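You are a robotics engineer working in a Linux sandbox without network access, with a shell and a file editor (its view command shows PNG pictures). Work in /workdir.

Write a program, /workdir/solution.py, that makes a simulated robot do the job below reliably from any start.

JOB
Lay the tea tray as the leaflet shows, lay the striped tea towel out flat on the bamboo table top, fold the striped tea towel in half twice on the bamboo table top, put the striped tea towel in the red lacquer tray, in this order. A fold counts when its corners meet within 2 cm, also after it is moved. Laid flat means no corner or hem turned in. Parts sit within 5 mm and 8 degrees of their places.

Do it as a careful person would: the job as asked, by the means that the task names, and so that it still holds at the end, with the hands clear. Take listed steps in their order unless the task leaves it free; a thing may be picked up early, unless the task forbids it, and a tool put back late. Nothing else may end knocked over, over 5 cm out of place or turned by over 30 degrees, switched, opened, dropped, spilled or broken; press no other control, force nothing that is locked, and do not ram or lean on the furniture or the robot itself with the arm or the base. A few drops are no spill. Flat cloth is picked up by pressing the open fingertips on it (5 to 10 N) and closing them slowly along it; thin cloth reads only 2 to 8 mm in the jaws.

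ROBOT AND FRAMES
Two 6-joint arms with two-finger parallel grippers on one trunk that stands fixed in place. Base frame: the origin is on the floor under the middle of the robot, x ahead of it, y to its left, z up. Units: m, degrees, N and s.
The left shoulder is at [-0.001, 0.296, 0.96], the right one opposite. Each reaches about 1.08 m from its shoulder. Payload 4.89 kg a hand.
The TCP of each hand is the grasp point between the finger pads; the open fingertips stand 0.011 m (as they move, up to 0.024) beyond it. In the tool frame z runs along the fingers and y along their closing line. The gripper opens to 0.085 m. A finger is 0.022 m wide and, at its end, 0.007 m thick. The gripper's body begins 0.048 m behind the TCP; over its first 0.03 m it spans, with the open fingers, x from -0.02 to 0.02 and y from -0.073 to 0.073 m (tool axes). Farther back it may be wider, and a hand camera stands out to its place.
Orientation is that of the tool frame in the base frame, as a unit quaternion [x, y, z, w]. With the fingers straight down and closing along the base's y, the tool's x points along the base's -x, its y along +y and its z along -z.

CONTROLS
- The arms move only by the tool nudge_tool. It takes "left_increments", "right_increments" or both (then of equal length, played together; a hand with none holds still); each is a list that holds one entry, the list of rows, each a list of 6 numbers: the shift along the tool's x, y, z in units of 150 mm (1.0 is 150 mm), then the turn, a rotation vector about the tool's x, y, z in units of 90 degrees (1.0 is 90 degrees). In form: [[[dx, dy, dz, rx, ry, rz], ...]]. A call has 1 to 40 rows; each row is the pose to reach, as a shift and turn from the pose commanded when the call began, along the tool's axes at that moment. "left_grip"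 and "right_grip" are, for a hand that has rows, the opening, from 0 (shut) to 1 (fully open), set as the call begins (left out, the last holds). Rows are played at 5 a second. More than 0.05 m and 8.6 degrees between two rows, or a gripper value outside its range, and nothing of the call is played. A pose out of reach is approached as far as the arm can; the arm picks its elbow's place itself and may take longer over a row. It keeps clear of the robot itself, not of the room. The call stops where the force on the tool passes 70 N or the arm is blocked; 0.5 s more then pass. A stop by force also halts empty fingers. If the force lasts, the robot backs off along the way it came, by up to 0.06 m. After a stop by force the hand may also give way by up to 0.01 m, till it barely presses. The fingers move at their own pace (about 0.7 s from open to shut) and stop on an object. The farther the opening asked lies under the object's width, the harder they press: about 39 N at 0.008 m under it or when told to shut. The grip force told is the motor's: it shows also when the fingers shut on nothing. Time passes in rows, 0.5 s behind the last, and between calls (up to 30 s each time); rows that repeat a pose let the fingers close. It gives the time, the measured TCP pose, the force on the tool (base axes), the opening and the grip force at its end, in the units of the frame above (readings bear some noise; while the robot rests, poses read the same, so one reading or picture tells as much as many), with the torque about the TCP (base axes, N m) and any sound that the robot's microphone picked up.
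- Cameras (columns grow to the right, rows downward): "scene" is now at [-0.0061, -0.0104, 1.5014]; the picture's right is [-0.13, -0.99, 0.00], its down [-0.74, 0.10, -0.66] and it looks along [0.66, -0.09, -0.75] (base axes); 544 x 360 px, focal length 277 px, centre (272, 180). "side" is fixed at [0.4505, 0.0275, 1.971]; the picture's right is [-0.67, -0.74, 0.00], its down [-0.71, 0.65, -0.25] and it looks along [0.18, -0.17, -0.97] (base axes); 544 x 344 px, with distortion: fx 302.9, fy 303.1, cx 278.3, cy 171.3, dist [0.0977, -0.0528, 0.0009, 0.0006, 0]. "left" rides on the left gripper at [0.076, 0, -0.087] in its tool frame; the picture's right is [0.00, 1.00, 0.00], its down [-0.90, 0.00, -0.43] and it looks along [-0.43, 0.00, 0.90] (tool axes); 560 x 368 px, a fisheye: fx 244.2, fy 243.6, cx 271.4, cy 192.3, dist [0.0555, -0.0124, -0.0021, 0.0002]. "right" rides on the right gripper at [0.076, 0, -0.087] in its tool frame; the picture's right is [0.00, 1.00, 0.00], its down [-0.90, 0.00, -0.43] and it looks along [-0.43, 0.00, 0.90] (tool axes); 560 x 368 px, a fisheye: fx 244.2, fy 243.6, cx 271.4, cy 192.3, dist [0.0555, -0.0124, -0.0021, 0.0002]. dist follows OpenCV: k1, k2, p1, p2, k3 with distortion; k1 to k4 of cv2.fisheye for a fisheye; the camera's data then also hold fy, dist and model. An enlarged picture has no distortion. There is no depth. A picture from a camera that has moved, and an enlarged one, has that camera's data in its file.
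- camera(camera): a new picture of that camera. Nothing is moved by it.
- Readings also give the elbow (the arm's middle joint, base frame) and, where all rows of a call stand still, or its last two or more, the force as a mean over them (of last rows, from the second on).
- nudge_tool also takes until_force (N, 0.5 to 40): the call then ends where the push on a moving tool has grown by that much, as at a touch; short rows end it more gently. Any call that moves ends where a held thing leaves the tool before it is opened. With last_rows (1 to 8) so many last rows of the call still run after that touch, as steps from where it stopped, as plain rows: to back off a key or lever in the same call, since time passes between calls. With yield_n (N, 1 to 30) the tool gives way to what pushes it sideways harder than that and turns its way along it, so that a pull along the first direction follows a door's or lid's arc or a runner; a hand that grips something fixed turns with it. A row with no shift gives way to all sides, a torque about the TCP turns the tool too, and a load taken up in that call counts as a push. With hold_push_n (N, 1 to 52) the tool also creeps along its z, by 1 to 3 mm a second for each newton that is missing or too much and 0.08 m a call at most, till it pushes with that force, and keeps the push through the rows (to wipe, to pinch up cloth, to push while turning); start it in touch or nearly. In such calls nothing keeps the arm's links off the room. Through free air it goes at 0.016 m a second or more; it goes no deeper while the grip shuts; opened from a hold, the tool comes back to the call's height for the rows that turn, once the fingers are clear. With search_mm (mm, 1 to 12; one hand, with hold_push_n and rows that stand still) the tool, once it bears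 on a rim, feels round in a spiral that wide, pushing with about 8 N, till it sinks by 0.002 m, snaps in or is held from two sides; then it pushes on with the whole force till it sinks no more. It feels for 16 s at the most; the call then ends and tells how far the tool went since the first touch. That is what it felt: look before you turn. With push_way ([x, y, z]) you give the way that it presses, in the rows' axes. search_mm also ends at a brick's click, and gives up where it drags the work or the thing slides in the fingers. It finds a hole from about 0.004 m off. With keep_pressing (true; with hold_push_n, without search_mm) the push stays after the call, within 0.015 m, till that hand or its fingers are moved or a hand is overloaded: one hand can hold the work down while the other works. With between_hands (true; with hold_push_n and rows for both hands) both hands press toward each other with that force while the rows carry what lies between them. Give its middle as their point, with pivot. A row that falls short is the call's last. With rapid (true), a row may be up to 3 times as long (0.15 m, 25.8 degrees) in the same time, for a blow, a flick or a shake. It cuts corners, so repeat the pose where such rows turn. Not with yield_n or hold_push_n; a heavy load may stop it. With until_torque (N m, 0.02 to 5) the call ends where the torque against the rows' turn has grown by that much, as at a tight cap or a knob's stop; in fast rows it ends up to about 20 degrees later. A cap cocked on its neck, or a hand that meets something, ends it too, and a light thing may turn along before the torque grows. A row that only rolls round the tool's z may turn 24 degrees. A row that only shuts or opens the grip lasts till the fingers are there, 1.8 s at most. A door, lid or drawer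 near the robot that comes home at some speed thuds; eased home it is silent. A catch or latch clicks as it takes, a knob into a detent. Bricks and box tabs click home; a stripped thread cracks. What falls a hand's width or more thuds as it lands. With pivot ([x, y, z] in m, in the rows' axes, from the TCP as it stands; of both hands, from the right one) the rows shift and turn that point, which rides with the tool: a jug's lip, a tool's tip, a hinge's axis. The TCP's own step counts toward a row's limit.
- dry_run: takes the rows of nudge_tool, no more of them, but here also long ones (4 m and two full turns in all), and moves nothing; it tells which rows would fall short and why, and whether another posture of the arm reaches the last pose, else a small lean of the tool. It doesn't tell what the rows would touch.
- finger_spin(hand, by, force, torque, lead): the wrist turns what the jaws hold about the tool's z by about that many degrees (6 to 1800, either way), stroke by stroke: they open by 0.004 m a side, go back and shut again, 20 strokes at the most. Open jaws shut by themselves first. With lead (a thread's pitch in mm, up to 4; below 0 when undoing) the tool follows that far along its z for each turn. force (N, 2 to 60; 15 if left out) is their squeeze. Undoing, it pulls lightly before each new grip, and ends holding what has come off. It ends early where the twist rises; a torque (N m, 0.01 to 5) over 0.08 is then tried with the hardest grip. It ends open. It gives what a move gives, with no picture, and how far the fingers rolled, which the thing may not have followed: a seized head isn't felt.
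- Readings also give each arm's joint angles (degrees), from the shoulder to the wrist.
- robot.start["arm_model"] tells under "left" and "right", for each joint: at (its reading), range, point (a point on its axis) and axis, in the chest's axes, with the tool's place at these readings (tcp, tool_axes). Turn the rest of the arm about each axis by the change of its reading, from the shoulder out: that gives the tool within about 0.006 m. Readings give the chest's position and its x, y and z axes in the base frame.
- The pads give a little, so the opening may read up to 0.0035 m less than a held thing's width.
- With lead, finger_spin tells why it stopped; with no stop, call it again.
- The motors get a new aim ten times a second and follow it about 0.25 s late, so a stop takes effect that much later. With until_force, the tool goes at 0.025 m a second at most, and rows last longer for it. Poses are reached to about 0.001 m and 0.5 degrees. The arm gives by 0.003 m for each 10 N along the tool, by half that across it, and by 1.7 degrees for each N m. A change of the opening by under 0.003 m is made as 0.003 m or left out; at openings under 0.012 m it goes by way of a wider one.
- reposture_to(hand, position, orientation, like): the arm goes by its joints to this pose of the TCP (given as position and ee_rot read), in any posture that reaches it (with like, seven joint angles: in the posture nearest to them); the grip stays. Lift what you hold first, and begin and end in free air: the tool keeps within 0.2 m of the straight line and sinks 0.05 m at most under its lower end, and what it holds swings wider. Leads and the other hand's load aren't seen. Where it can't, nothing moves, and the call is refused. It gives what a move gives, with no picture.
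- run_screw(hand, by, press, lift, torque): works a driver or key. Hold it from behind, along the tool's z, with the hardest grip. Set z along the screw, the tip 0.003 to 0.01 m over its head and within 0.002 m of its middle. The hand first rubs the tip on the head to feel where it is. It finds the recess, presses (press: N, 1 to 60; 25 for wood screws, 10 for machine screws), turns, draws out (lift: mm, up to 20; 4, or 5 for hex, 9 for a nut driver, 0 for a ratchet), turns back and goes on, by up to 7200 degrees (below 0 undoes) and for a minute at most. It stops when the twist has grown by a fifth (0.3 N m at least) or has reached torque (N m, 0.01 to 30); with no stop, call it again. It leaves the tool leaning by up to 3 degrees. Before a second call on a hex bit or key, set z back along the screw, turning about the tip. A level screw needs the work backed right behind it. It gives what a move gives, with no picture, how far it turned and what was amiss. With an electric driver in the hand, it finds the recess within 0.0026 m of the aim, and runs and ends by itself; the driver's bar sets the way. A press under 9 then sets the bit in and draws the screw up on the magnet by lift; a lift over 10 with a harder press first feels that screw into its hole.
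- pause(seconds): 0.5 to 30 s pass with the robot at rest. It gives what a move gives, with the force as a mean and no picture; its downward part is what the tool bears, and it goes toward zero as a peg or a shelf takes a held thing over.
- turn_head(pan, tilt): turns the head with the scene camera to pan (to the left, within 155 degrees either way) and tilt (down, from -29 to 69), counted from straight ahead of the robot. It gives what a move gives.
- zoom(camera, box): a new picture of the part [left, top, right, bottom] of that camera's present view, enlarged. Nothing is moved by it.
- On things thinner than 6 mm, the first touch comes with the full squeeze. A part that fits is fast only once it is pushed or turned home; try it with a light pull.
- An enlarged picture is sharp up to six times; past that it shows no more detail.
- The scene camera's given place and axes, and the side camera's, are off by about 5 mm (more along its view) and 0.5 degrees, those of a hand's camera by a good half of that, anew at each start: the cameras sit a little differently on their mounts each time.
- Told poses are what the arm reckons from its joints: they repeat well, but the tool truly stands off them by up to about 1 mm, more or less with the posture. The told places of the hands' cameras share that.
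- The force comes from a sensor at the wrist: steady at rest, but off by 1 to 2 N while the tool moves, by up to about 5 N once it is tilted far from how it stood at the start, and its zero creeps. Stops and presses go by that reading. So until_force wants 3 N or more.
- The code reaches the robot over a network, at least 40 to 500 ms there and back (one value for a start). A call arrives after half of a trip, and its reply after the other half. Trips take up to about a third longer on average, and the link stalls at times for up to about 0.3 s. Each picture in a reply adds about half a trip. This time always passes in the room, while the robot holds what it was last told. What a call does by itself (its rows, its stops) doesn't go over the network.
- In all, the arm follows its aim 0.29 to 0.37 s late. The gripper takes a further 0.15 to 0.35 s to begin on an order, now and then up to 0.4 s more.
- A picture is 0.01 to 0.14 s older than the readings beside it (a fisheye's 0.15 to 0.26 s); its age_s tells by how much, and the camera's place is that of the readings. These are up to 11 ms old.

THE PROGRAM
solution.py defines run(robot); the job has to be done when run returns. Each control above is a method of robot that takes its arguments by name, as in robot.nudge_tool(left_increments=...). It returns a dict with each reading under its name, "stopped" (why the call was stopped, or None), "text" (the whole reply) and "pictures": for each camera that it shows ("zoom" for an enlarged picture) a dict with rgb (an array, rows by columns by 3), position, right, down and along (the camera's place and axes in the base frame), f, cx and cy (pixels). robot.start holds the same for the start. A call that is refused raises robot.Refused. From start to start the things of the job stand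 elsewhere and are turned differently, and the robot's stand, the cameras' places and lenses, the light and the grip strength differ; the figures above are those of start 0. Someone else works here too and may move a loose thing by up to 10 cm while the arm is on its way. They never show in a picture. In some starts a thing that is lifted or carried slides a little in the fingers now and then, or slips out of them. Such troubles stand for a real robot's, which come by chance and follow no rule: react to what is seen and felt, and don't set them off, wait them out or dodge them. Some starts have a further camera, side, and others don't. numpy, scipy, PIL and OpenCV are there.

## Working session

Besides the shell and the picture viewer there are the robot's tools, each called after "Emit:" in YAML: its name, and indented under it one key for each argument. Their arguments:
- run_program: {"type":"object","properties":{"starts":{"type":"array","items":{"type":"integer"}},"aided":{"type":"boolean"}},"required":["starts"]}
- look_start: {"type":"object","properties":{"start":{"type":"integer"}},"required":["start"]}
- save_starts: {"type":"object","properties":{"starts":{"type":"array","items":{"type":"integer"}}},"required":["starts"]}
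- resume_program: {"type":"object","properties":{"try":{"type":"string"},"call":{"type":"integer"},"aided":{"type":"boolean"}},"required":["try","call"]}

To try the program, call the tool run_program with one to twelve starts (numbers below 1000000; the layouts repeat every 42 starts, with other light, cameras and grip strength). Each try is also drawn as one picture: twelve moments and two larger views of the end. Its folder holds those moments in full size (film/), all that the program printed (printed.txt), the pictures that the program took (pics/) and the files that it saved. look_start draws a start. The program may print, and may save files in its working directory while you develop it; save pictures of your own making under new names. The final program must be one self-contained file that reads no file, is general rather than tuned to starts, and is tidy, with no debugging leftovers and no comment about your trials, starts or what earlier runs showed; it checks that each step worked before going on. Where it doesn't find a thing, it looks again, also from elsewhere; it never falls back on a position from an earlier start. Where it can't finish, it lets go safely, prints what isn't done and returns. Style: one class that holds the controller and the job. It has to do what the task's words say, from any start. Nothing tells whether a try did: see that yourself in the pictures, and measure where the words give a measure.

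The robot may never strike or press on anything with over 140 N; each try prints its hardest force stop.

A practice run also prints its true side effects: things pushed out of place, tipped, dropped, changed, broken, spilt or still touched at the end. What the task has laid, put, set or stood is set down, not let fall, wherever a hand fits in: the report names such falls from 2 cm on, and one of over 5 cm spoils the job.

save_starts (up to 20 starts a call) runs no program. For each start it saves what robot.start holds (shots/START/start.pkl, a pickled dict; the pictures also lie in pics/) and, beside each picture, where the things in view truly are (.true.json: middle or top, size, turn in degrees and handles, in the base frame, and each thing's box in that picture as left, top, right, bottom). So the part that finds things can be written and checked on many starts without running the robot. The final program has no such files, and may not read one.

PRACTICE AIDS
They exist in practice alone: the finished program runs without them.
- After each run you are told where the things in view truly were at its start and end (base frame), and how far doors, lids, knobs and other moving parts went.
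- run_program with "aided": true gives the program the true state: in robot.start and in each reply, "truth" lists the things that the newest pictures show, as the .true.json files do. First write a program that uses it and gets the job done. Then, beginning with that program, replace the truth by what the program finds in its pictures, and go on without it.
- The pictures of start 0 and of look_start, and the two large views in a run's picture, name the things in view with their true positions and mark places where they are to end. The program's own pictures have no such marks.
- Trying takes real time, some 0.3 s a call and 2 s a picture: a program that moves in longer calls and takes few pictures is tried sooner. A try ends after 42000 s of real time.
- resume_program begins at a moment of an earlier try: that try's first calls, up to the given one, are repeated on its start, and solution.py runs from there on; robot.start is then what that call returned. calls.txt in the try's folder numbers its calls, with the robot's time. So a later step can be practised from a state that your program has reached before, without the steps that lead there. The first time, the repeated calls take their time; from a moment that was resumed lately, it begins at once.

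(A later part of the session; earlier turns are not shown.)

Emit:
run_program:
  starts: [565,8,16,31,21,5]
  aided: true

```text
start 565: the program ran to its end; ended at 179 s after 92 calls; force stops 0; side effects: none; picture: runs/083_start565/film.png
truly, at the start (base frame, m): clay teapot middle [0.632, -0.494, 0.767], turned -88.0 degrees; teapot lid middle [0.543, -0.584, 0.754], turned -86.0 degrees; small tea cup middle [0.542, -0.481, 0.756], turned 132.0 degrees; small tea cup middle [0.615, -0.229, 0.756], turned 90.0 degrees; small tea cup middle [0.611, -0.332, 0.756], turned -23.0 degrees; striped tea towel middle [0.734, -0.141, 0.761], its own corners [[0.762, -0.027, 0.741], [0.686, -0.136, 0.741], [0.709, -0.246, 0.741], [0.781, -0.075, 0.741]], 20% lying open; bamboo table top top [0.834, -0.17, 0.74], turned -90.0 degrees; towel tray top [0.64, 0.129, 0.744], turned -89.0 degrees; tea tray middle [0.784, -0.485, 0.751], turned -90.0 degrees; red lacquer tray middle [0.64, 0.129, 0.749], turned -89.0 degrees
truly, at the end (base frame, m): clay teapot middle [0.785, -0.545, 0.785], turned -90.0 degrees; teapot lid middle [0.785, -0.545, 0.82], turned -86.0 degrees; small tea cup middle [0.751, -0.467, 0.774], turned 137.0 degrees; small tea cup middle [0.751, -0.407, 0.774], turned 90.0 degrees; small tea cup middle [0.81, -0.439, 0.774], turned -22.0 degrees; striped tea towel middle [0.734, -0.141, 0.761], its own corners [[0.762, -0.027, 0.741], [0.686, -0.136, 0.741], [0.709, -0.246, 0.741], [0.781, -0.075, 0.741]], 20% lying open; bamboo table top top [0.834, -0.17, 0.74], turned -90.0 degrees; towel tray top [0.64, 0.129, 0.744], turned -89.0 degrees; tea tray middle [0.784, -0.485, 0.751], turned -90.0 degrees; leaflet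 middle [1.055, -0.35, 0.873], turned -88.0 degrees; red lacquer tray middle [0.64, 0.129, 0.749], turned -89.0 degrees

start 8: the program ran to its end; ended at 204 s after 102 calls; force stops 0; side effects: none; picture: runs/083_start8/film.png
truly, at the start (base frame, m): clay teapot middle [0.593, -0.569, 0.767], turned -103.0 degrees; teapot lid middle [0.478, -0.639, 0.754], turned 170.0 degrees; small tea cup middle [0.502, -0.568, 0.756], turned -91.0 degrees; small tea cup middle [0.572, -0.383, 0.756], turned -13.0 degrees; small tea cup middle [0.5, -0.295, 0.756], turned -27.0 degrees; striped tea towel middle [0.749, -0.217, 0.761], its own corners [[0.777, -0.1, 0.741], [0.714, -0.203, 0.741], [0.746, -0.324, 0.741], [0.808, -0.193, 0.769]], 22% lying open; bamboo table top top [0.784, -0.22, 0.74], turned -90.0 degrees; towel tray top [0.585, 0.105, 0.744], turned -95.0 degrees; red lacquer tray middle [0.585, 0.105, 0.749], turned -95.0 degrees
truly, at the end (base frame, m): clay teapot middle [0.735, -0.596, 0.785], turned -90.0 degrees; teapot lid middle [0.737, -0.595, 0.82], turned 170.0 degrees; small tea cup middle [0.7, -0.518, 0.774], turned -92.0 degrees; small tea cup middle [0.759, -0.489, 0.774], turned -13.0 degrees; small tea cup middle [0.702, -0.456, 0.777], turned -23.0 degrees; striped tea towel middle [0.749, -0.217, 0.761], its own corners [[0.777, -0.1, 0.741], [0.714, -0.203, 0.741], [0.746, -0.324, 0.741], [0.808, -0.193, 0.769]], 22% lying open; bamboo table top top [0.784, -0.22, 0.74], turned -90.0 degrees; towel tray top [0.585, 0.105, 0.744], turned -95.0 degrees; tea tray middle [0.734, -0.535, 0.751], turned -90.0 degrees; leaflet middle [0.949, -0.404, 0.873], turned -85.0 degrees; red lacquer tray middle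 [0.585, 0.105, 0.749], turned -95.0 degrees

start 16: the program ran to its end; ended at 174 s after 92 calls; force stops 0; side effects: none; picture: runs/083_start16/film.png
truly, at the start (base frame, m): clay teapot middle [0.594, -0.468, 0.767], turned -88.0 degrees; teapot lid middle [0.497, -0.507, 0.754], turned -124.0 degrees; small tea cup middle [0.496, -0.425, 0.756], turned -100.0 degrees; small tea cup middle [0.528, -0.216, 0.756], turned -176.0 degrees; small tea cup middle [0.685, -0.263, 0.756], turned 53.0 degrees; striped tea towel middle [0.694, -0.056, 0.761], its own corners [[0.688, 0.055, 0.741], [0.654, -0.061, 0.742], [0.687, -0.172, 0.741], [0.7, 0.007, 0.77]], 19% lying open; bamboo table top top [0.784, -0.12, 0.74], turned -90.0 degrees; towel tray top [0.66, 0.197, 0.744], turned -88.0 degrees; red lacquer tray middle [0.66, 0.197, 0.749], turned -88.0 degrees; tea tray middle [0.734, -0.435, 0.751], turned -90.0 degrees
truly, at the end (base frame, m): clay teapot middle [0.733, -0.493, 0.785], turned -90.0 degrees; teapot lid middle [0.732, -0.493, 0.82], turned -124.0 degrees; small tea cup middle [0.7, -0.419, 0.774], turned -100.0 degrees; small tea cup middle [0.7, -0.355, 0.774], turned -176.0 degrees; small tea cup middle [0.76, -0.386, 0.774], turned 54.0 degrees; striped tea towel middle [0.694, -0.056, 0.761], its own corners [[0.688, 0.055, 0.741], [0.654, -0.061, 0.742], [0.687, -0.172, 0.741], [0.7, 0.007, 0.77]], 19% lying open; bamboo table top top [0.784, -0.12, 0.74], turned -90.0 degrees; towel tray top [0.66, 0.197, 0.744], turned -88.0 degrees; tea tray middle [0.734, -0.435, 0.751], turned -90.0 degrees; leaflet middle [0.925, -0.317, 0.873], turned -92.0 degrees; red lacquer tray middle [0.66, 0.197,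 0.749], turned -88.0 degrees

start 31: the program ran to its end; ended at 209 s after 92 calls; force stops 0; side effects: none; picture: runs/083_start31/film.png
truly, at the start (base frame, m): clay teapot middle [0.705, -0.525, 0.767], turned -81.0 degrees; teapot lid middle [0.597, -0.575, 0.754], turned -110.0 degrees; small tea cup middle [0.609, -0.47, 0.756], turned -90.0 degrees; small tea cup middle [0.588, -0.355, 0.756], turned 156.0 degrees; small tea cup middle [0.692, -0.287, 0.756], turned -22.0 degrees; striped tea towel middle [0.773, -0.124, 0.759], its own corners [[0.764, -0.008, 0.741], [0.745, -0.134, 0.741], [0.798, -0.23, 0.741], [0.893, -0.062, 0.749]], 24% lying open; bamboo table top top [0.884, -0.17, 0.74], turned -90.0 degrees; towel tray top [0.828, 0.135, 0.744], turned -105.0 degrees
truly, at the end (base frame, m): clay teapot middle [0.835, -0.545, 0.785], turned -90.0 degrees; teapot lid middle [0.835, -0.544, 0.82], turned -110.0 degrees; small tea cup middle [0.86, -0.438, 0.774], turned -90.0 degrees; small tea cup middle [0.801, -0.407, 0.774], turned 156.0 degrees; small tea cup middle [0.801, -0.469, 0.774], turned -22.0 degrees; striped tea towel middle [0.773, -0.124, 0.759], its own corners [[0.764, -0.008, 0.741], [0.745, -0.134, 0.741], [0.798, -0.23, 0.741], [0.893, -0.062, 0.749]], 24% lying open; bamboo table top top [0.884, -0.17, 0.74], turned -90.0 degrees; towel tray top [0.828, 0.135, 0.744], turned -105.0 degrees; tea tray middle [0.834, -0.485, 0.751], turned -90.0 degrees; leaflet middle [1.083, -0.24, 0.873], turned -83.0 degrees

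start 21: the program ran to its end; ended at 210 s after 106 calls; force stops 0; side effects: none; picture: runs/083_start21/film.png
truly, at the start (base frame, m): clay teapot middle [0.506, -0.584, 0.767], turned -85.0 degrees; teapot lid middle [0.388, -0.628, 0.754], turned -165.0 degrees; small tea cup middle [0.395, -0.541, 0.756], turned -163.0 degrees; small tea cup middle [0.419, -0.425, 0.756], turned 107.0 degrees; small tea cup middle [0.521, -0.302, 0.756], turned -112.0 degrees; striped tea towel middle [0.554, -0.164, 0.76], its own corners [[0.585, -0.063, 0.741], [0.518, -0.161, 0.741], [0.548, -0.278, 0.741], [0.66, -0.086, 0.741]], 23% lying open; bamboo table top top [0.684, -0.22, 0.74], turned -90.0 degrees; towel tray top [0.555, 0.069, 0.744], turned -98.0 degrees; red lacquer tray middle [0.555, 0.069, 0.749], turned -98.0 degrees; tea tray middle [0.634, -0.535, 0.751], turned -90.0 degrees; leaflet middle [0.843, -0.333, 0.873], turned -84.0 degrees
truly, at the end (base frame, m): clay teapot middle [0.635, -0.593, 0.785], turned -90.0 degrees; teapot lid middle [0.635, -0.594, 0.82], turned -166.0 degrees; small tea cup middle [0.66, -0.487, 0.774], turned -163.0 degrees; small tea cup middle [0.601, -0.456, 0.774], turned 107.0 degrees; small tea cup middle [0.601, -0.517, 0.774], turned 168.0 degrees; striped tea towel middle [0.554, -0.164, 0.76], its own corners [[0.585, -0.063, 0.741], [0.518, -0.161, 0.741], [0.548, -0.278, 0.741], [0.66, -0.086, 0.741]], 23% lying open; bamboo table top top [0.684, -0.22, 0.74], turned -90.0 degrees; towel tray top [0.555, 0.069, 0.744], turned -98.0 degrees; tea tray middle [0.634, -0.535, 0.751], turned -90.0 degrees; leaflet middle [0.843, -0.333, 0.873], turned -84.0 degrees; red lacquer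 tray middle [0.555, 0.069, 0.749], turned -98.0 degrees

start 5: the program ran to its end; ended at 215 s after 110 calls; force stops 0; side effects: none; picture: runs/083_start5/film.png
truly, at the start (base frame, m): clay teapot middle [0.679, -0.547, 0.767], turned 61.0 degrees; teapot lid middle [0.572, -0.613, 0.754], turned 145.0 degrees; small tea cup middle [0.552, -0.524, 0.756], turned 69.0 degrees; small tea cup middle [0.609, -0.358, 0.756], turned 66.0 degrees; small tea cup middle [0.712, -0.301, 0.756], turned 77.0 degrees; striped tea towel middle [0.787, -0.189, 0.76], its own corners [[0.755, -0.068, 0.741], [0.753, -0.191, 0.741], [0.815, -0.295, 0.741], [0.907, -0.181, 0.741]], 24% lying open; bamboo table top top [0.884, -0.22, 0.74], turned -90.0 degrees; towel tray top [0.781, 0.077, 0.744], turned -109.0 degrees; red lacquer tray middle [0.781, 0.077, 0.749], turned -109.0 degrees
truly, at the end (base frame, m): clay teapot middle [0.833, -0.594, 0.785], turned -91.0 degrees; teapot lid middle [0.832, -0.593, 0.82], turned 145.0 degrees; small tea cup middle [0.801, -0.52, 0.774], turned 68.0 degrees; small tea cup middle [0.8, -0.456, 0.774], turned 65.0 degrees; small tea cup middle [0.86, -0.488, 0.774], turned 78.0 degrees; striped tea towel middle [0.787, -0.189, 0.76], its own corners [[0.755, -0.068, 0.741], [0.753, -0.191, 0.741], [0.815, -0.295, 0.741], [0.907, -0.181, 0.741]], 24% lying open; bamboo table top top [0.884, -0.22, 0.74], turned -90.0 degrees; towel tray top [0.781, 0.077, 0.744], turned -109.0 degrees; tea tray middle [0.834, -0.535, 0.751], turned -90.0 degrees; leaflet middle [1.043, -0.332, 0.873], turned -84.0 degrees
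```

```bash
cd /workdir && ls && ls runs | tail -20 && cat src/50_tea.py
```

```text
dev
pics
runs
shots
solution.py
solution_070.py
solution_079.py
solution_080.py
src
src_033
src_035
src_042
src_044
src_051
src_052
src_059
src_064
src_065
src_066
src_067
src_068
src_069
src_080
start0
view
080_start41
081_start41
082_start33
082_start546
082_start549
082_start551
082_start552
082_start554
082_start556
082_start559
082_start565
082_start568
082_start570
082_start575
083_start16
083_start21
083_start31
083_start5
083_start565
083_start8

    # ---------------------------------------------------------------- the workplace

    def off_wall(self, hand, p, opening=OPEN):
        """The pose, moved away from the wall if it lies too near it."""
        for _ in range(3):
            room = self.wall_room(hand, p, opening)
            if room is None or room > WALL_MARGIN / 2:
                break
            p = p + vec(0, WALL_MARGIN - room, 0, 0, 0, 0)
        return p

    def in_reach(self, hand, p):
        """The pose, leaning as little more as the arm's reach requires."""
        outward = unit(p[:2] - self.arm[hand]["point"][0][:2])
        leaning = (p + vec(0, 0, 0, 0, more * outward) for more in sorted(range(-40, 41, 5), key=abs))
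        return next((q for q in leaning if self.wall_room(hand, q) is not None), p)

    def route(self, hand, target, height=TRAVEL):
        """A way for an empty hand: up to a safe height, across, and down."""
        ends = [self.in_reach(hand, vec(p[:2], max(p[2], height), p[3:])) for p in (self.at(hand), target)]
        across = [self.off_wall(hand, self.in_reach(hand, p), self.opening(hand)) for p in np.linspace(*ends, 7)[1:-1]]
        return [ends[0], *across, ends[1], target]

    def travel(self, targets, height=TRAVEL, **how):
        stopped = self.move({h: self.route(h, p, height) for h, p in targets.items()}, hold=1, **how)
        if stopped:
            raise RuntimeError(f"a hand was stopped on its way ({stopped})")

    def find_workplace(self):
        """Finds the table's edges, the leaflet and the tea tray, and how the right camera sits."""
        self.travel({"left": LEFT_REST, "right": pose((0.6, -0.3, 1.1))})
        for attempt, (x, y) in enumerate(((0.6, -0.3), (0.5, -0.3), (0.7, -0.3), (0.55, -0.2), (0.6, -0.35), (0.45, -0.25))):
            self.travel({"right": self.leaned("right", vec(x, y, 1.1))})
            rough = find_table(self.look("right"))
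            if None in rough:
                continue
            self.front, self.wall = rough
            pic = self.overview(attempt)
            tray = find_tea_tray(pic)
            fitted = tray is not None and fit_mount([self.view_tray(tray, yaw) for yaw in (-75, 0, 75)], tray)
            if not fitted:
                continue
            pic = remounted(pic, fitted[0])
            edges = find_table(pic)
            if None not in edges and np.abs(np.subtract(edges, rough)).max() < 0.02:
                (self.mount["right"], self.tray), (self.front, self.wall) = fitted, edges
                self.back = find_leaflet(pic, self.tray[0] + TRAY_HALF[1])
                return
        raise RuntimeError("the table's edges and the tea tray were not found")

    def view_tray(self, tray, yaw, ahead=0.03):
        spot = on_tray(tray, (0.015, 0), TRAY_TOP)[0]
        self.travel({"right": self.leaned("right", spot + vec(ahead * towards(yaw), 0.15), yaw)}, grip=OPEN)
        return self.look("right", spot, 0.12)

    def overview(self, attempt=0):
        """A picture of the table's right half, each further attempt from another place."""
        offset = ((0, 0), (-0.04, 0.12), (0.04, -0.05), (0, 0.25))[attempt % 4]
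        self.travel({"right": self.leaned("right", vec(vec(self.front + 0.2, self.wall + 0.26) + offset, 1.07))},
                    grip=OPEN)
        return self.look("right")

    def sightings(self, pic):
        return find_parts(pic, vec(self.front, self.back - 0.02, self.wall, self.wall + 0.9))

    def loose_parts(self, pic):
        """The parts that aren't seated, each with its foot on the table, on the tray or in a recess."""
        parts = []
        for kind, foot in self.sightings(pic):
            sunk = raised(pic, foot, RECESS_FLOOR)
            if norm(on_tray(self.tray, RECESSES, RECESS_FLOOR) - sunk).min() < 0.006:
                foot = sunk
            elif self.over_tea_tray(sunk):
                foot = raised(pic, foot, TRAY_TOP)
            if all(norm((foot - seat)[:2]) > 0.02 for seat in self.seated.values()):
                parts.append((kind, foot))
        return parts

    def over_tea_tray(self, points):
        return (np.abs((points[..., :2] - self.tray[:2]) @ rot(Z, self.tray[2])[:2, :2]) < TRAY_HALF).all(-1)

    def fixtures(self, loose=()):
        """How high the tea tray, the leaflet, the seated parts and some loose ones stand."""
        points = map_points()
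        layers = [TRAY_TOP * self.over_tea_tray(points), np.clip(2 * (points[..., 0] - self.back), 0, 0.3)]
        for kind, foot in [*loose, *((PLACES[slot][0], foot) for slot, foot in self.seated.items())]:
            top = foot[2] - TABLE + PARTS[kind]["height"]
            layers.append(top * (norm(points[..., :2] - foot[:2]) < PARTS[kind]["radius"]))
        for middle, radius in teapot_limbs(self.seated[0], self.tray[2]) if 0 in self.seated else []:
            layers.append((middle[2] + radius - TABLE) * (norm(points[..., :2] - middle[:2]) < radius))
        return TABLE + np.max(layers, axis=0)

    def height_map(self, pic, without):
        """How high things stand on the table, leaving out the part whose foot is given."""
        points = map_points()
        tone, seen = sample(pic, points)
        made = materials(tone)
        teal = grown(made["teal"] & seen & (points[..., 0] > self.front), -1)
        cloth = grown(teal, 6) & ~made["wood"]
        heap = cloth * np.minimum(0.015 + MAP_STEP * ndimage.distance_transform_edt(cloth), 0.08)
        lacquer = 0.02 * grown(grown(made["red"] & seen, -16), 18)
        loose = [part for part in self.loose_parts(pic) if norm(part[1][:2] - without[:2]) > 0.02]
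        return np.maximum(self.fixtures(loose), TABLE + np.maximum(heap, lacquer))

    # ---------------------------------------------------------------- the tea tray

    def lay_tea_tray(self):
        """Brings each part to its place, again and again till it is seen to sit there."""
        misses = 0
        for _ in range(30):
            wide = self.overview(misses // 2)
            rough = find_tea_tray(wide, self.sightings(wide), self.tray)
            if misses or len(self.seated) == len(PLACES) or rough is None or tray_shift(rough, self.tray) > 0.009:
                self.inspect_tray(self.tray if rough is None else rough)
            slot = min(set(range(len(PLACES))) - set(self.seated), default=None)
            if slot is None:
                return
            misses = 0 if self.set_part(slot, wide, misses) else misses + 1
            if misses > 8:
                break
        raise RuntimeError(f"the {PLACES[slot][0]} could not be set in its place")

    def set_part(self, slot, wide, attempt):
        try:
            found = self.locate(slot, wide, attempt)
            return found and self.transfer(slot, *found) and self.sits(slot)
        except RuntimeError as trouble:
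            print(f"Taking the {PLACES[slot][0]} anew: {trouble}.")
            self.put_part_down()
            return False

    def put_part_down(self):
        """Lowers whatever the right hand holds till it stands, and lets go."""
        if self.now["right_gripper_force"] > 5:
            self.go("right", self.shifted("right", -0.2 * Z), speed=0.025, until_force=3.5)
            self.set_grip(["right"], self.opening("right") + GRIP_PLAY, hold=3)

    def inspect_tray(self, rough):
        """Measures anew where the tea tray stands, and which parts sit in their places on it."""
        pics = [self.view_tray(rough, -20, ahead=-0.035), self.view_tray(rough, 60)]
        marks, recesses = {}, {}
        for pic in pics:
            recesses.update(find_recesses(pic, rough))
            for slot, (kind, recess, _) in enumerate(PLACES):
                foot = measure_part(pic, kind, place_of(rough, slot), 0.008)
                if foot is not None:
                    marks[recess] = foot
        marks = recesses if len(recesses) > 1 else {**marks, **recesses}
        if len(marks) > 1 and tray_shift(fit_tray(rough, marks), self.tray) > (0.001 if marks is recesses else 0.004):
            self.tray = fit_tray(rough, marks)
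        self.seated = {}
        for slot in range(len(PLACES)):
            any(self.sits(slot, pic) for pic in pics)

    def place(self, slot):
        return self.seated[0] + LID_SEAT * Z if slot == 1 and 0 in self.seated else place_of(self.tray, slot)

    def locate(self, slot, wide, attempt):
        """A loose part for a place: its foot, its spout's heading if it has one, and the things round it.
        A cup that leans on the tray can't be measured exactly, but it has to go before another one comes."""
        kind = PLACES[slot][0]
        wanted = sum(k == kind and s not in self.seated for s, (k, _, _) in enumerate(PLACES))
        loose = [foot for k, foot in self.loose_parts(wide) if k == kind][:wanted + attempt]
        loose.sort(key=lambda foot: norm(foot[:2] - self.tray[:2]))
        loose.insert(0 if attempt and kind == "cup" else len(loose), self.place(slot))
        for rough in loose:
            spot = vec(rough[0] + 0.02, max(rough[1], self.wall + 0.12), TRAVEL)
            self.travel({"right": self.leaned("right", spot)}, grip=OPEN)
            near = self.look("right", rough + 0.02 * Z, 0.1)
            foot = measure_part(near, kind, rough, 0.02)
            if foot is None and kind == "cup" and self.over_tea_tray(rough):
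                foot = next((p for k, p in self.loose_parts(near) if k == kind and norm(p - rough) < 0.025), None)
            if foot is not None:
                heights = self.height_map(wide, foot)
                return foot, self.spout_heading(near, foot) if kind == "teapot" else None, heights
        return None

    def spout_heading(self, pic, foot):
        """Where spout and handle look too much alike, a view from their side tells them apart."""
        spout, lead = find_spout([pic], foot)
        if lead < 40:
            yaw = wrap(spout + 90, 180)
            spot = vec(foot[:2] - 0.04 * towards(yaw), TRAVEL)
            self.travel({"right": self.leaned("right", np.maximum(spot, (0, self.wall + 0.13, 0)), yaw)})
            spout, _ = find_spout([pic, self.look("right", foot + 0.03 * Z, 0.1)], foot)
        return spout

    def sits(self, slot, pic=None):
        """Tells whether a part is seen in its place, and notes it."""
        kind, place = PLACES[slot][0], self.place(slot)
        pic = pic or self.look("right", place + 0.02 * Z, 0.08)
        foot = upright_cup(pic, place) if kind == "cup" else measure_part(pic, kind, place, 0.008)
        play = max(PARTS[kind]["play"], 0.0036)
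        if foot is None and kind == "teapot":
            lid, play = find_knob(pic, place + LID_SEAT * Z, 0.01), 2 * play
            foot = None if lid is None else lid - LID_SEAT * Z
        if foot is None or norm(foot - place) > play:
            return False
        if kind == "teapot" and abs(wrap(find_spout([pic], foot)[0] - self.tray[2], 180)) > 5.5:
            return False
        self.seated[slot] = foot
        return True

    def plan_transfer(self, kind, foot, spout, heights, place, turn):
        """The poses in which to take and to set down a part; turn None leaves its heading free."""
        opening = PARTS[kind]["grip"][0] + GRIP_PLAY
        yaws = range(-165, 166, 15) if spout is None else [
            wrap(spout + side + off) for side in (0, 180) for off in range(-40, 41, 10)]
        for margin, higher in ((0.010, 0), (0.005, 0), (0.005, 0.012 * (kind != "lid")), (0.0025, 0)):
            ground, plans = widened(heights, margin), []

            def fits(p):
                hull = p[:3] + hand_hull(opening) @ axes(p).T
                return ((hull[:, 2] > map_height(ground, hull) + 0.001).all()
                        and self.possible("right", p, opening, min(WALL_MARGIN, 2 * margin)))

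            for tilt in range(-55, 31, 5):
                takes = [p for p in (hold_pose(kind, foot, yaw, tilt, higher) for yaw in yaws) if fits(p)]
                if turn is None:
                    sets = [p for p in (hold_pose(kind, place, yaw, tilt, higher) for yaw in yaws) if takes and fits(p)]
                    pairs = [(a, b) for a in takes for b in sets]
                else:
                    pairs = [(a, hold_pose(kind, place, wrap(a[3] + turn), tilt, higher)) for a in takes]
                    pairs = [(a, b) for a, b in pairs if fits(b)]
                for a, b in pairs:
                    askew = 0 if spout is None else abs(wrap(a[3] - spout, 180))
                    cost = abs(tilt + 5) + max(tilt, 0) + abs(a[3] - b[3]) / 8 + abs(a[3] - 30) / 15 + askew / 3
                    plans.append((cost, a, b))
            if plans:
                return min(plans, key=lambda plan: plan[0])[1:]
        return None

    def plan_stopover(self, kind, foot, spout, heights, turn):
        """A free spot away from the wall where a part can be set down and taken anew, with the poses for it."""
        spots = grid((self.front + 0.17, self.wall + 0.35), (0.12, 0.24), 0.015, TABLE).reshape(-1, 3)
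        for room in (0.085, 0.07):
            free = spots[map_height(widened(heights, room), spots) < TABLE + 0.002]
            cost = norm(free - foot) + 3 * np.maximum(self.wall + 0.22 - free[:, 1], 0)
            for spot in free[np.argsort(cost)[:6:2]]:
                for share in (1, 0.7, 0.4) if turn else (1,):
                    plan = self.plan_transfer(kind, foot, spout, heights, spot, turn and turn * share)
                    if plan:
                        return spot, plan
        raise RuntimeError(f"the {kind} stands where the hand can't take it")

    def transfer(self, slot, foot, spout, heights):
        """Moves a part toward its place; tells whether it was set down there.
        One that sits badly on the tray may be leaning, so it is first stood on the table."""
        kind, place = PLACES[slot][0], self.place(slot)
        width = PARTS[kind]["grip"][0]
        turn = None if spout is None else wrap(self.tray[2] - spout)
        goal, plan = place, None if foot[2] > TABLE + 0.01 else self.plan_transfer(kind, foot, spout, heights, place, turn)
        if plan is None:
            goal, plan = self.plan_stopover(kind, foot, spout, heights, turn)
        take, put = plan
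        done = (self.take_part(kind, foot, take)
                and self.carry_part(kind, take[:3] - foot, put, goal, heights)
                and self.set_part_down(kind, put))
        self.set_grip(["right"], width + GRIP_PLAY)
        self.go("right", self.shifted("right", 0.03 * Z), self.shifted("right", (0, 0.003, 0.08)), speed=0.1, hold=1)
        return done and goal is place

    def take_part(self, kind, foot, take):
        width = PARTS[kind]["grip"][0]
        self.travel({"right": above(take, 0.055)}, grip=width + GRIP_PLAY)
        exact = measure_part(self.look("right", foot + PARTS[kind]["ring"][1] * Z, 0.05), kind, foot, 0.008)
        if exact is not None:
            take = take + pose(exact - foot)
        elif foot[2] < TABLE + 0.01:
            return False
        self.go("right", above(take, PARTS[kind]["height"] - PARTS[kind]["low"] + 0.005), speed=0.1)
        if self.go("right", take, speed=0.025, until_force=5):
            return False
        self.set_grip(["right"], width - 0.011, hold=4)
        return self.holds(kind)

    def holds(self, kind):
        return abs(self.opening("right") + 0.0015 - PARTS[kind]["grip"][0]) < 0.006

    def carry_part(self, kind, reach, put, goal, heights):
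        """Carries the held part upright to just above its goal, low and round what is in the way."""
        start, width = self.at("right"), PARTS[kind]["grip"][0]
        origin = start[:3] - reach
        under_part, under_hand = widened(heights, PARTS[kind]["radius"] + 0.012), widened(heights, 0.012)
        under_limbs = widened(heights, 0.07) - 0.012 if kind == "teapot" else under_part
        turns = np.linspace(0, put[3] - start[3], 31)
        bends = grid((origin + goal) / 2, 0.12, 0.03, TABLE).reshape(-1, 3)
        bends = np.maximum(bends, (self.front + 0.04, min(origin[1], goal[1]), 0))
        tracks = [np.vstack([np.linspace(origin, b, 16), np.linspace(b, goal, 16)[1:]]) for b in bends]
        track = min(tracks, key=lambda t: norm(np.diff(t[:, :2], axis=0))
                    @ (1 + 100 * (map_height(under_part, t[1:]) - TABLE)))
        path = []
        for spot, turn in zip(track, turns):
            R = rot(Z, turn)
            p = pose(vec(spot[:2], TABLE) + R @ reach, start[3] + turn, R[:2, :2] @ start[4:])
            p = self.off_wall("right", p, width)
            hull, spot = p[:3] + hand_hull(width) @ axes(p).T, p[:3] - R @ reach
            p[2] += 0.012 + max(map_height(under_part, spot) - TABLE, map_height(under_limbs, spot) - TABLE,
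                                (map_height(under_hand, hull) - hull[:, 2]).max())
            path.append(p)
        path = np.array(path)
        along = vec(0, np.cumsum(norm(np.diff(path[:, :2], axis=0))))
        path[:, 2] = (path[:, 2] - np.abs(along - along[:, None])).max(1)
        stopped = self.go("right", vec(start[:2], path[0, 2], start[3:]), *path, above(put, HOVER), speed=0.055, hold=1)
        return not stopped and self.holds(kind)

    def set_part_down(self, kind, put):
        """Lowers the part into its seat; if it has slid in the fingers and won't sink, feels for the deepest spot."""
        aims = [put + pose(vec(side * PARTS[kind]["play"] * towards(put[3]), 0)) for side in (0, 1, -1, 2, -2)]
        heights = []
        for aim in aims:
            heights.append(self.lower_part(aim, rise=0.007 if heights else 0))
            if not self.holds(kind) or heights[-1] < put[2] + 0.002:
                break
        else:
            self.lower_part(aims[np.argmax(np.array(heights) < min(heights) + 0.0015)], rise=0.007)
        return self.holds(kind)

    def lower_part(self, aim, rise):
        """Lowers the hand at a pose till the part touches; tells how high the hand then is."""
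        lifted = self.shifted("right", rise * Z)
        self.go("right", lifted, vec(aim[:2], lifted[2], aim[3:]), speed=0.03, hold=1)
        self.go("right", above(aim, -0.03), speed=0.007, until_force=3.5)
        return self.at("right")[2]
```

```bash
cd /workdir && ls runs/083_start8 && cat runs/083_start8/log.txt | head -200
```

```text
calls.txt
film
film.png
log.txt
look003.pkl
look005.pkl
look007.pkl
look009.pkl
look011.pkl
look013.pkl
look015.pkl
look017.pkl
look026.pkl
look028.pkl
look030.pkl
look032.pkl
look041.pkl
look043.pkl
look045.pkl
look047.pkl
look056.pkl
look058.pkl
look060.pkl
look062.pkl
look071.pkl
look073.pkl
look075.pkl
look077.pkl
look096.pkl
look098.pkl
look100.pkl
look102.pkl
pics
printed.txt
solution.py
[15|24s|19] locate [0, 'pic', 0] -> [[0.5947, -0.5692, 0.74], 76.5, 'arr(401, 561)']
[20|34s|26] take_part ['teapot', [0.5947, -0.5692, 0.74], [0.5949, -0.5684, 0.7732, 76.5, -3.5017, -14.5855]] -> True
[23|44s|36] lower_part [[0.7349, -0.5925, 0.7912, 89.7847, -0.0564, -14.9999]] -> 0.7913
[23|44s|36] set_part_down ['teapot', [0.7349, -0.5925, 0.7912, 89.7847, -0.0564, -14.9999]] -> True
[26|47s|40] sits [0] -> True
[30|54s|46] locate [1, 'pic', 0] -> [[0.4794, -0.6401, 0.74], None, 'arr(401, 561)']
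[35|65s|54] take_part ['lid', [0.4794, -0.6401, 0.74], [0.4794, -0.6323, 0.7818, 90.0, -0.0, -35.0]] -> True
[38|77s|65] lower_part [[0.7363, -0.587, 0.8478, 90.0, -0.0, -35.0]] -> 0.8471
[38|77s|65] set_part_down ['lid', [0.7363, -0.587, 0.8478, 90.0, -0.0, -35.0]] -> True
[41|81s|68] sits [1] -> True
[45|88s|74] locate [2, 'pic', 0] -> [[0.5735, -0.384, 0.74], None, 'arr(401, 561)']
[50|97s|81] take_part ['cup', [0.5735, -0.384, 0.74], [0.5738, -0.3839, 0.7757, 30.0, -4.3301, -2.5]] -> True
[53|109s|90] lower_part [[0.7615, -0.4873, 0.7937, 30.0, -4.3301, -2.5]] -> 0.7936
[53|109s|90] set_part_down ['cup', [0.7615, -0.4873, 0.7937, 30.0, -4.3301, -2.5]] -> True
[56|112s|93] sits [2] -> True
[60|118s|98] locate [3, 'pic', 0] -> [[0.5026, -0.5683, 0.74], None, 'arr(401, 561)']
[65|127s|105] take_part ['cup', [0.5026, -0.5683, 0.74], [0.5023, -0.5682, 0.7757, -15.0, 4.8296, -1.2941]] -> True
[68|138s|114] lower_part [[0.7013, -0.5187, 0.7937, -15.0, 4.8296, -1.2941]] -> 0.7938
[68|138s|114] set_part_down ['cup', [0.7013, -0.5187, 0.7937, -15.0, 4.8296, -1.2941]] -> True
[71|142s|117] sits [3] -> True
[75|147s|122] locate [4, 'pic', 0] -> [[0.5006, -0.2957, 0.74], None, 'arr(401, 561)']
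[80|159s|129] take_part ['cup', [0.5006, -0.2957, 0.74], [0.5005, -0.2954, 0.7757, 105.0, 1.2941, -4.8296]] -> True
[83|170s|138] lower_part [[0.7018, -0.4559, 0.7937, 105.0, 1.2941, -4.8296]] -> 0.7964
[85|173s|141] lower_part [[0.701, -0.4531, 0.7937, 105.0, 1.2941, -4.8296]] -> 0.7973
[87|178s|145] lower_part [[0.7026, -0.4588, 0.7937, 105.0, 1.2941, -4.8296]] -> 0.7964
[89|181s|148] lower_part [[0.7002, -0.4502, 0.7937, 105.0, 1.2941, -4.8296]] -> 0.7977
[91|186s|152] lower_part [[0.7033, -0.4617, 0.7937, 105.0, 1.2941, -4.8296]] -> 0.7977
[93|190s|156] lower_part [[0.7018, -0.4559, 0.7937, 105.0, 1.2941, -4.8296]] -> 0.7961
[93|190s|156] set_part_down ['cup', [0.7018, -0.4559, 0.7937, 105.0, 1.2941, -4.8296]] -> True
[96|193s|158] sits [4] -> False
[102|204s|166] sits [0, 'pic'] -> False
[102|204s|166] sits [0, 'pic'] -> True
[102|204s|166] sits [1, 'pic'] -> False
[102|204s|166] sits [1, 'pic'] -> True
[102|204s|166] sits [2, 'pic'] -> True
[102|204s|166] sits [3, 'pic'] -> True
[102|204s|166] sits [4, 'pic'] -> True
[102|204s|166] inspect_tray [[0.7321, -0.5363, 88.7847]] -> None
[102|204s|166] lay_tea_tray [] -> None
[102|204s|166] LAID [([0.735, -0.596, 0.785], 0), ([0.737, -0.595, 0.82], 0), ([0.7, -0.518, 0.774], 0), ([0.759, -0.489, 0.774], 0), ([0.702, -0.456, 0.777], 11)]
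[102|204s|166] END
```

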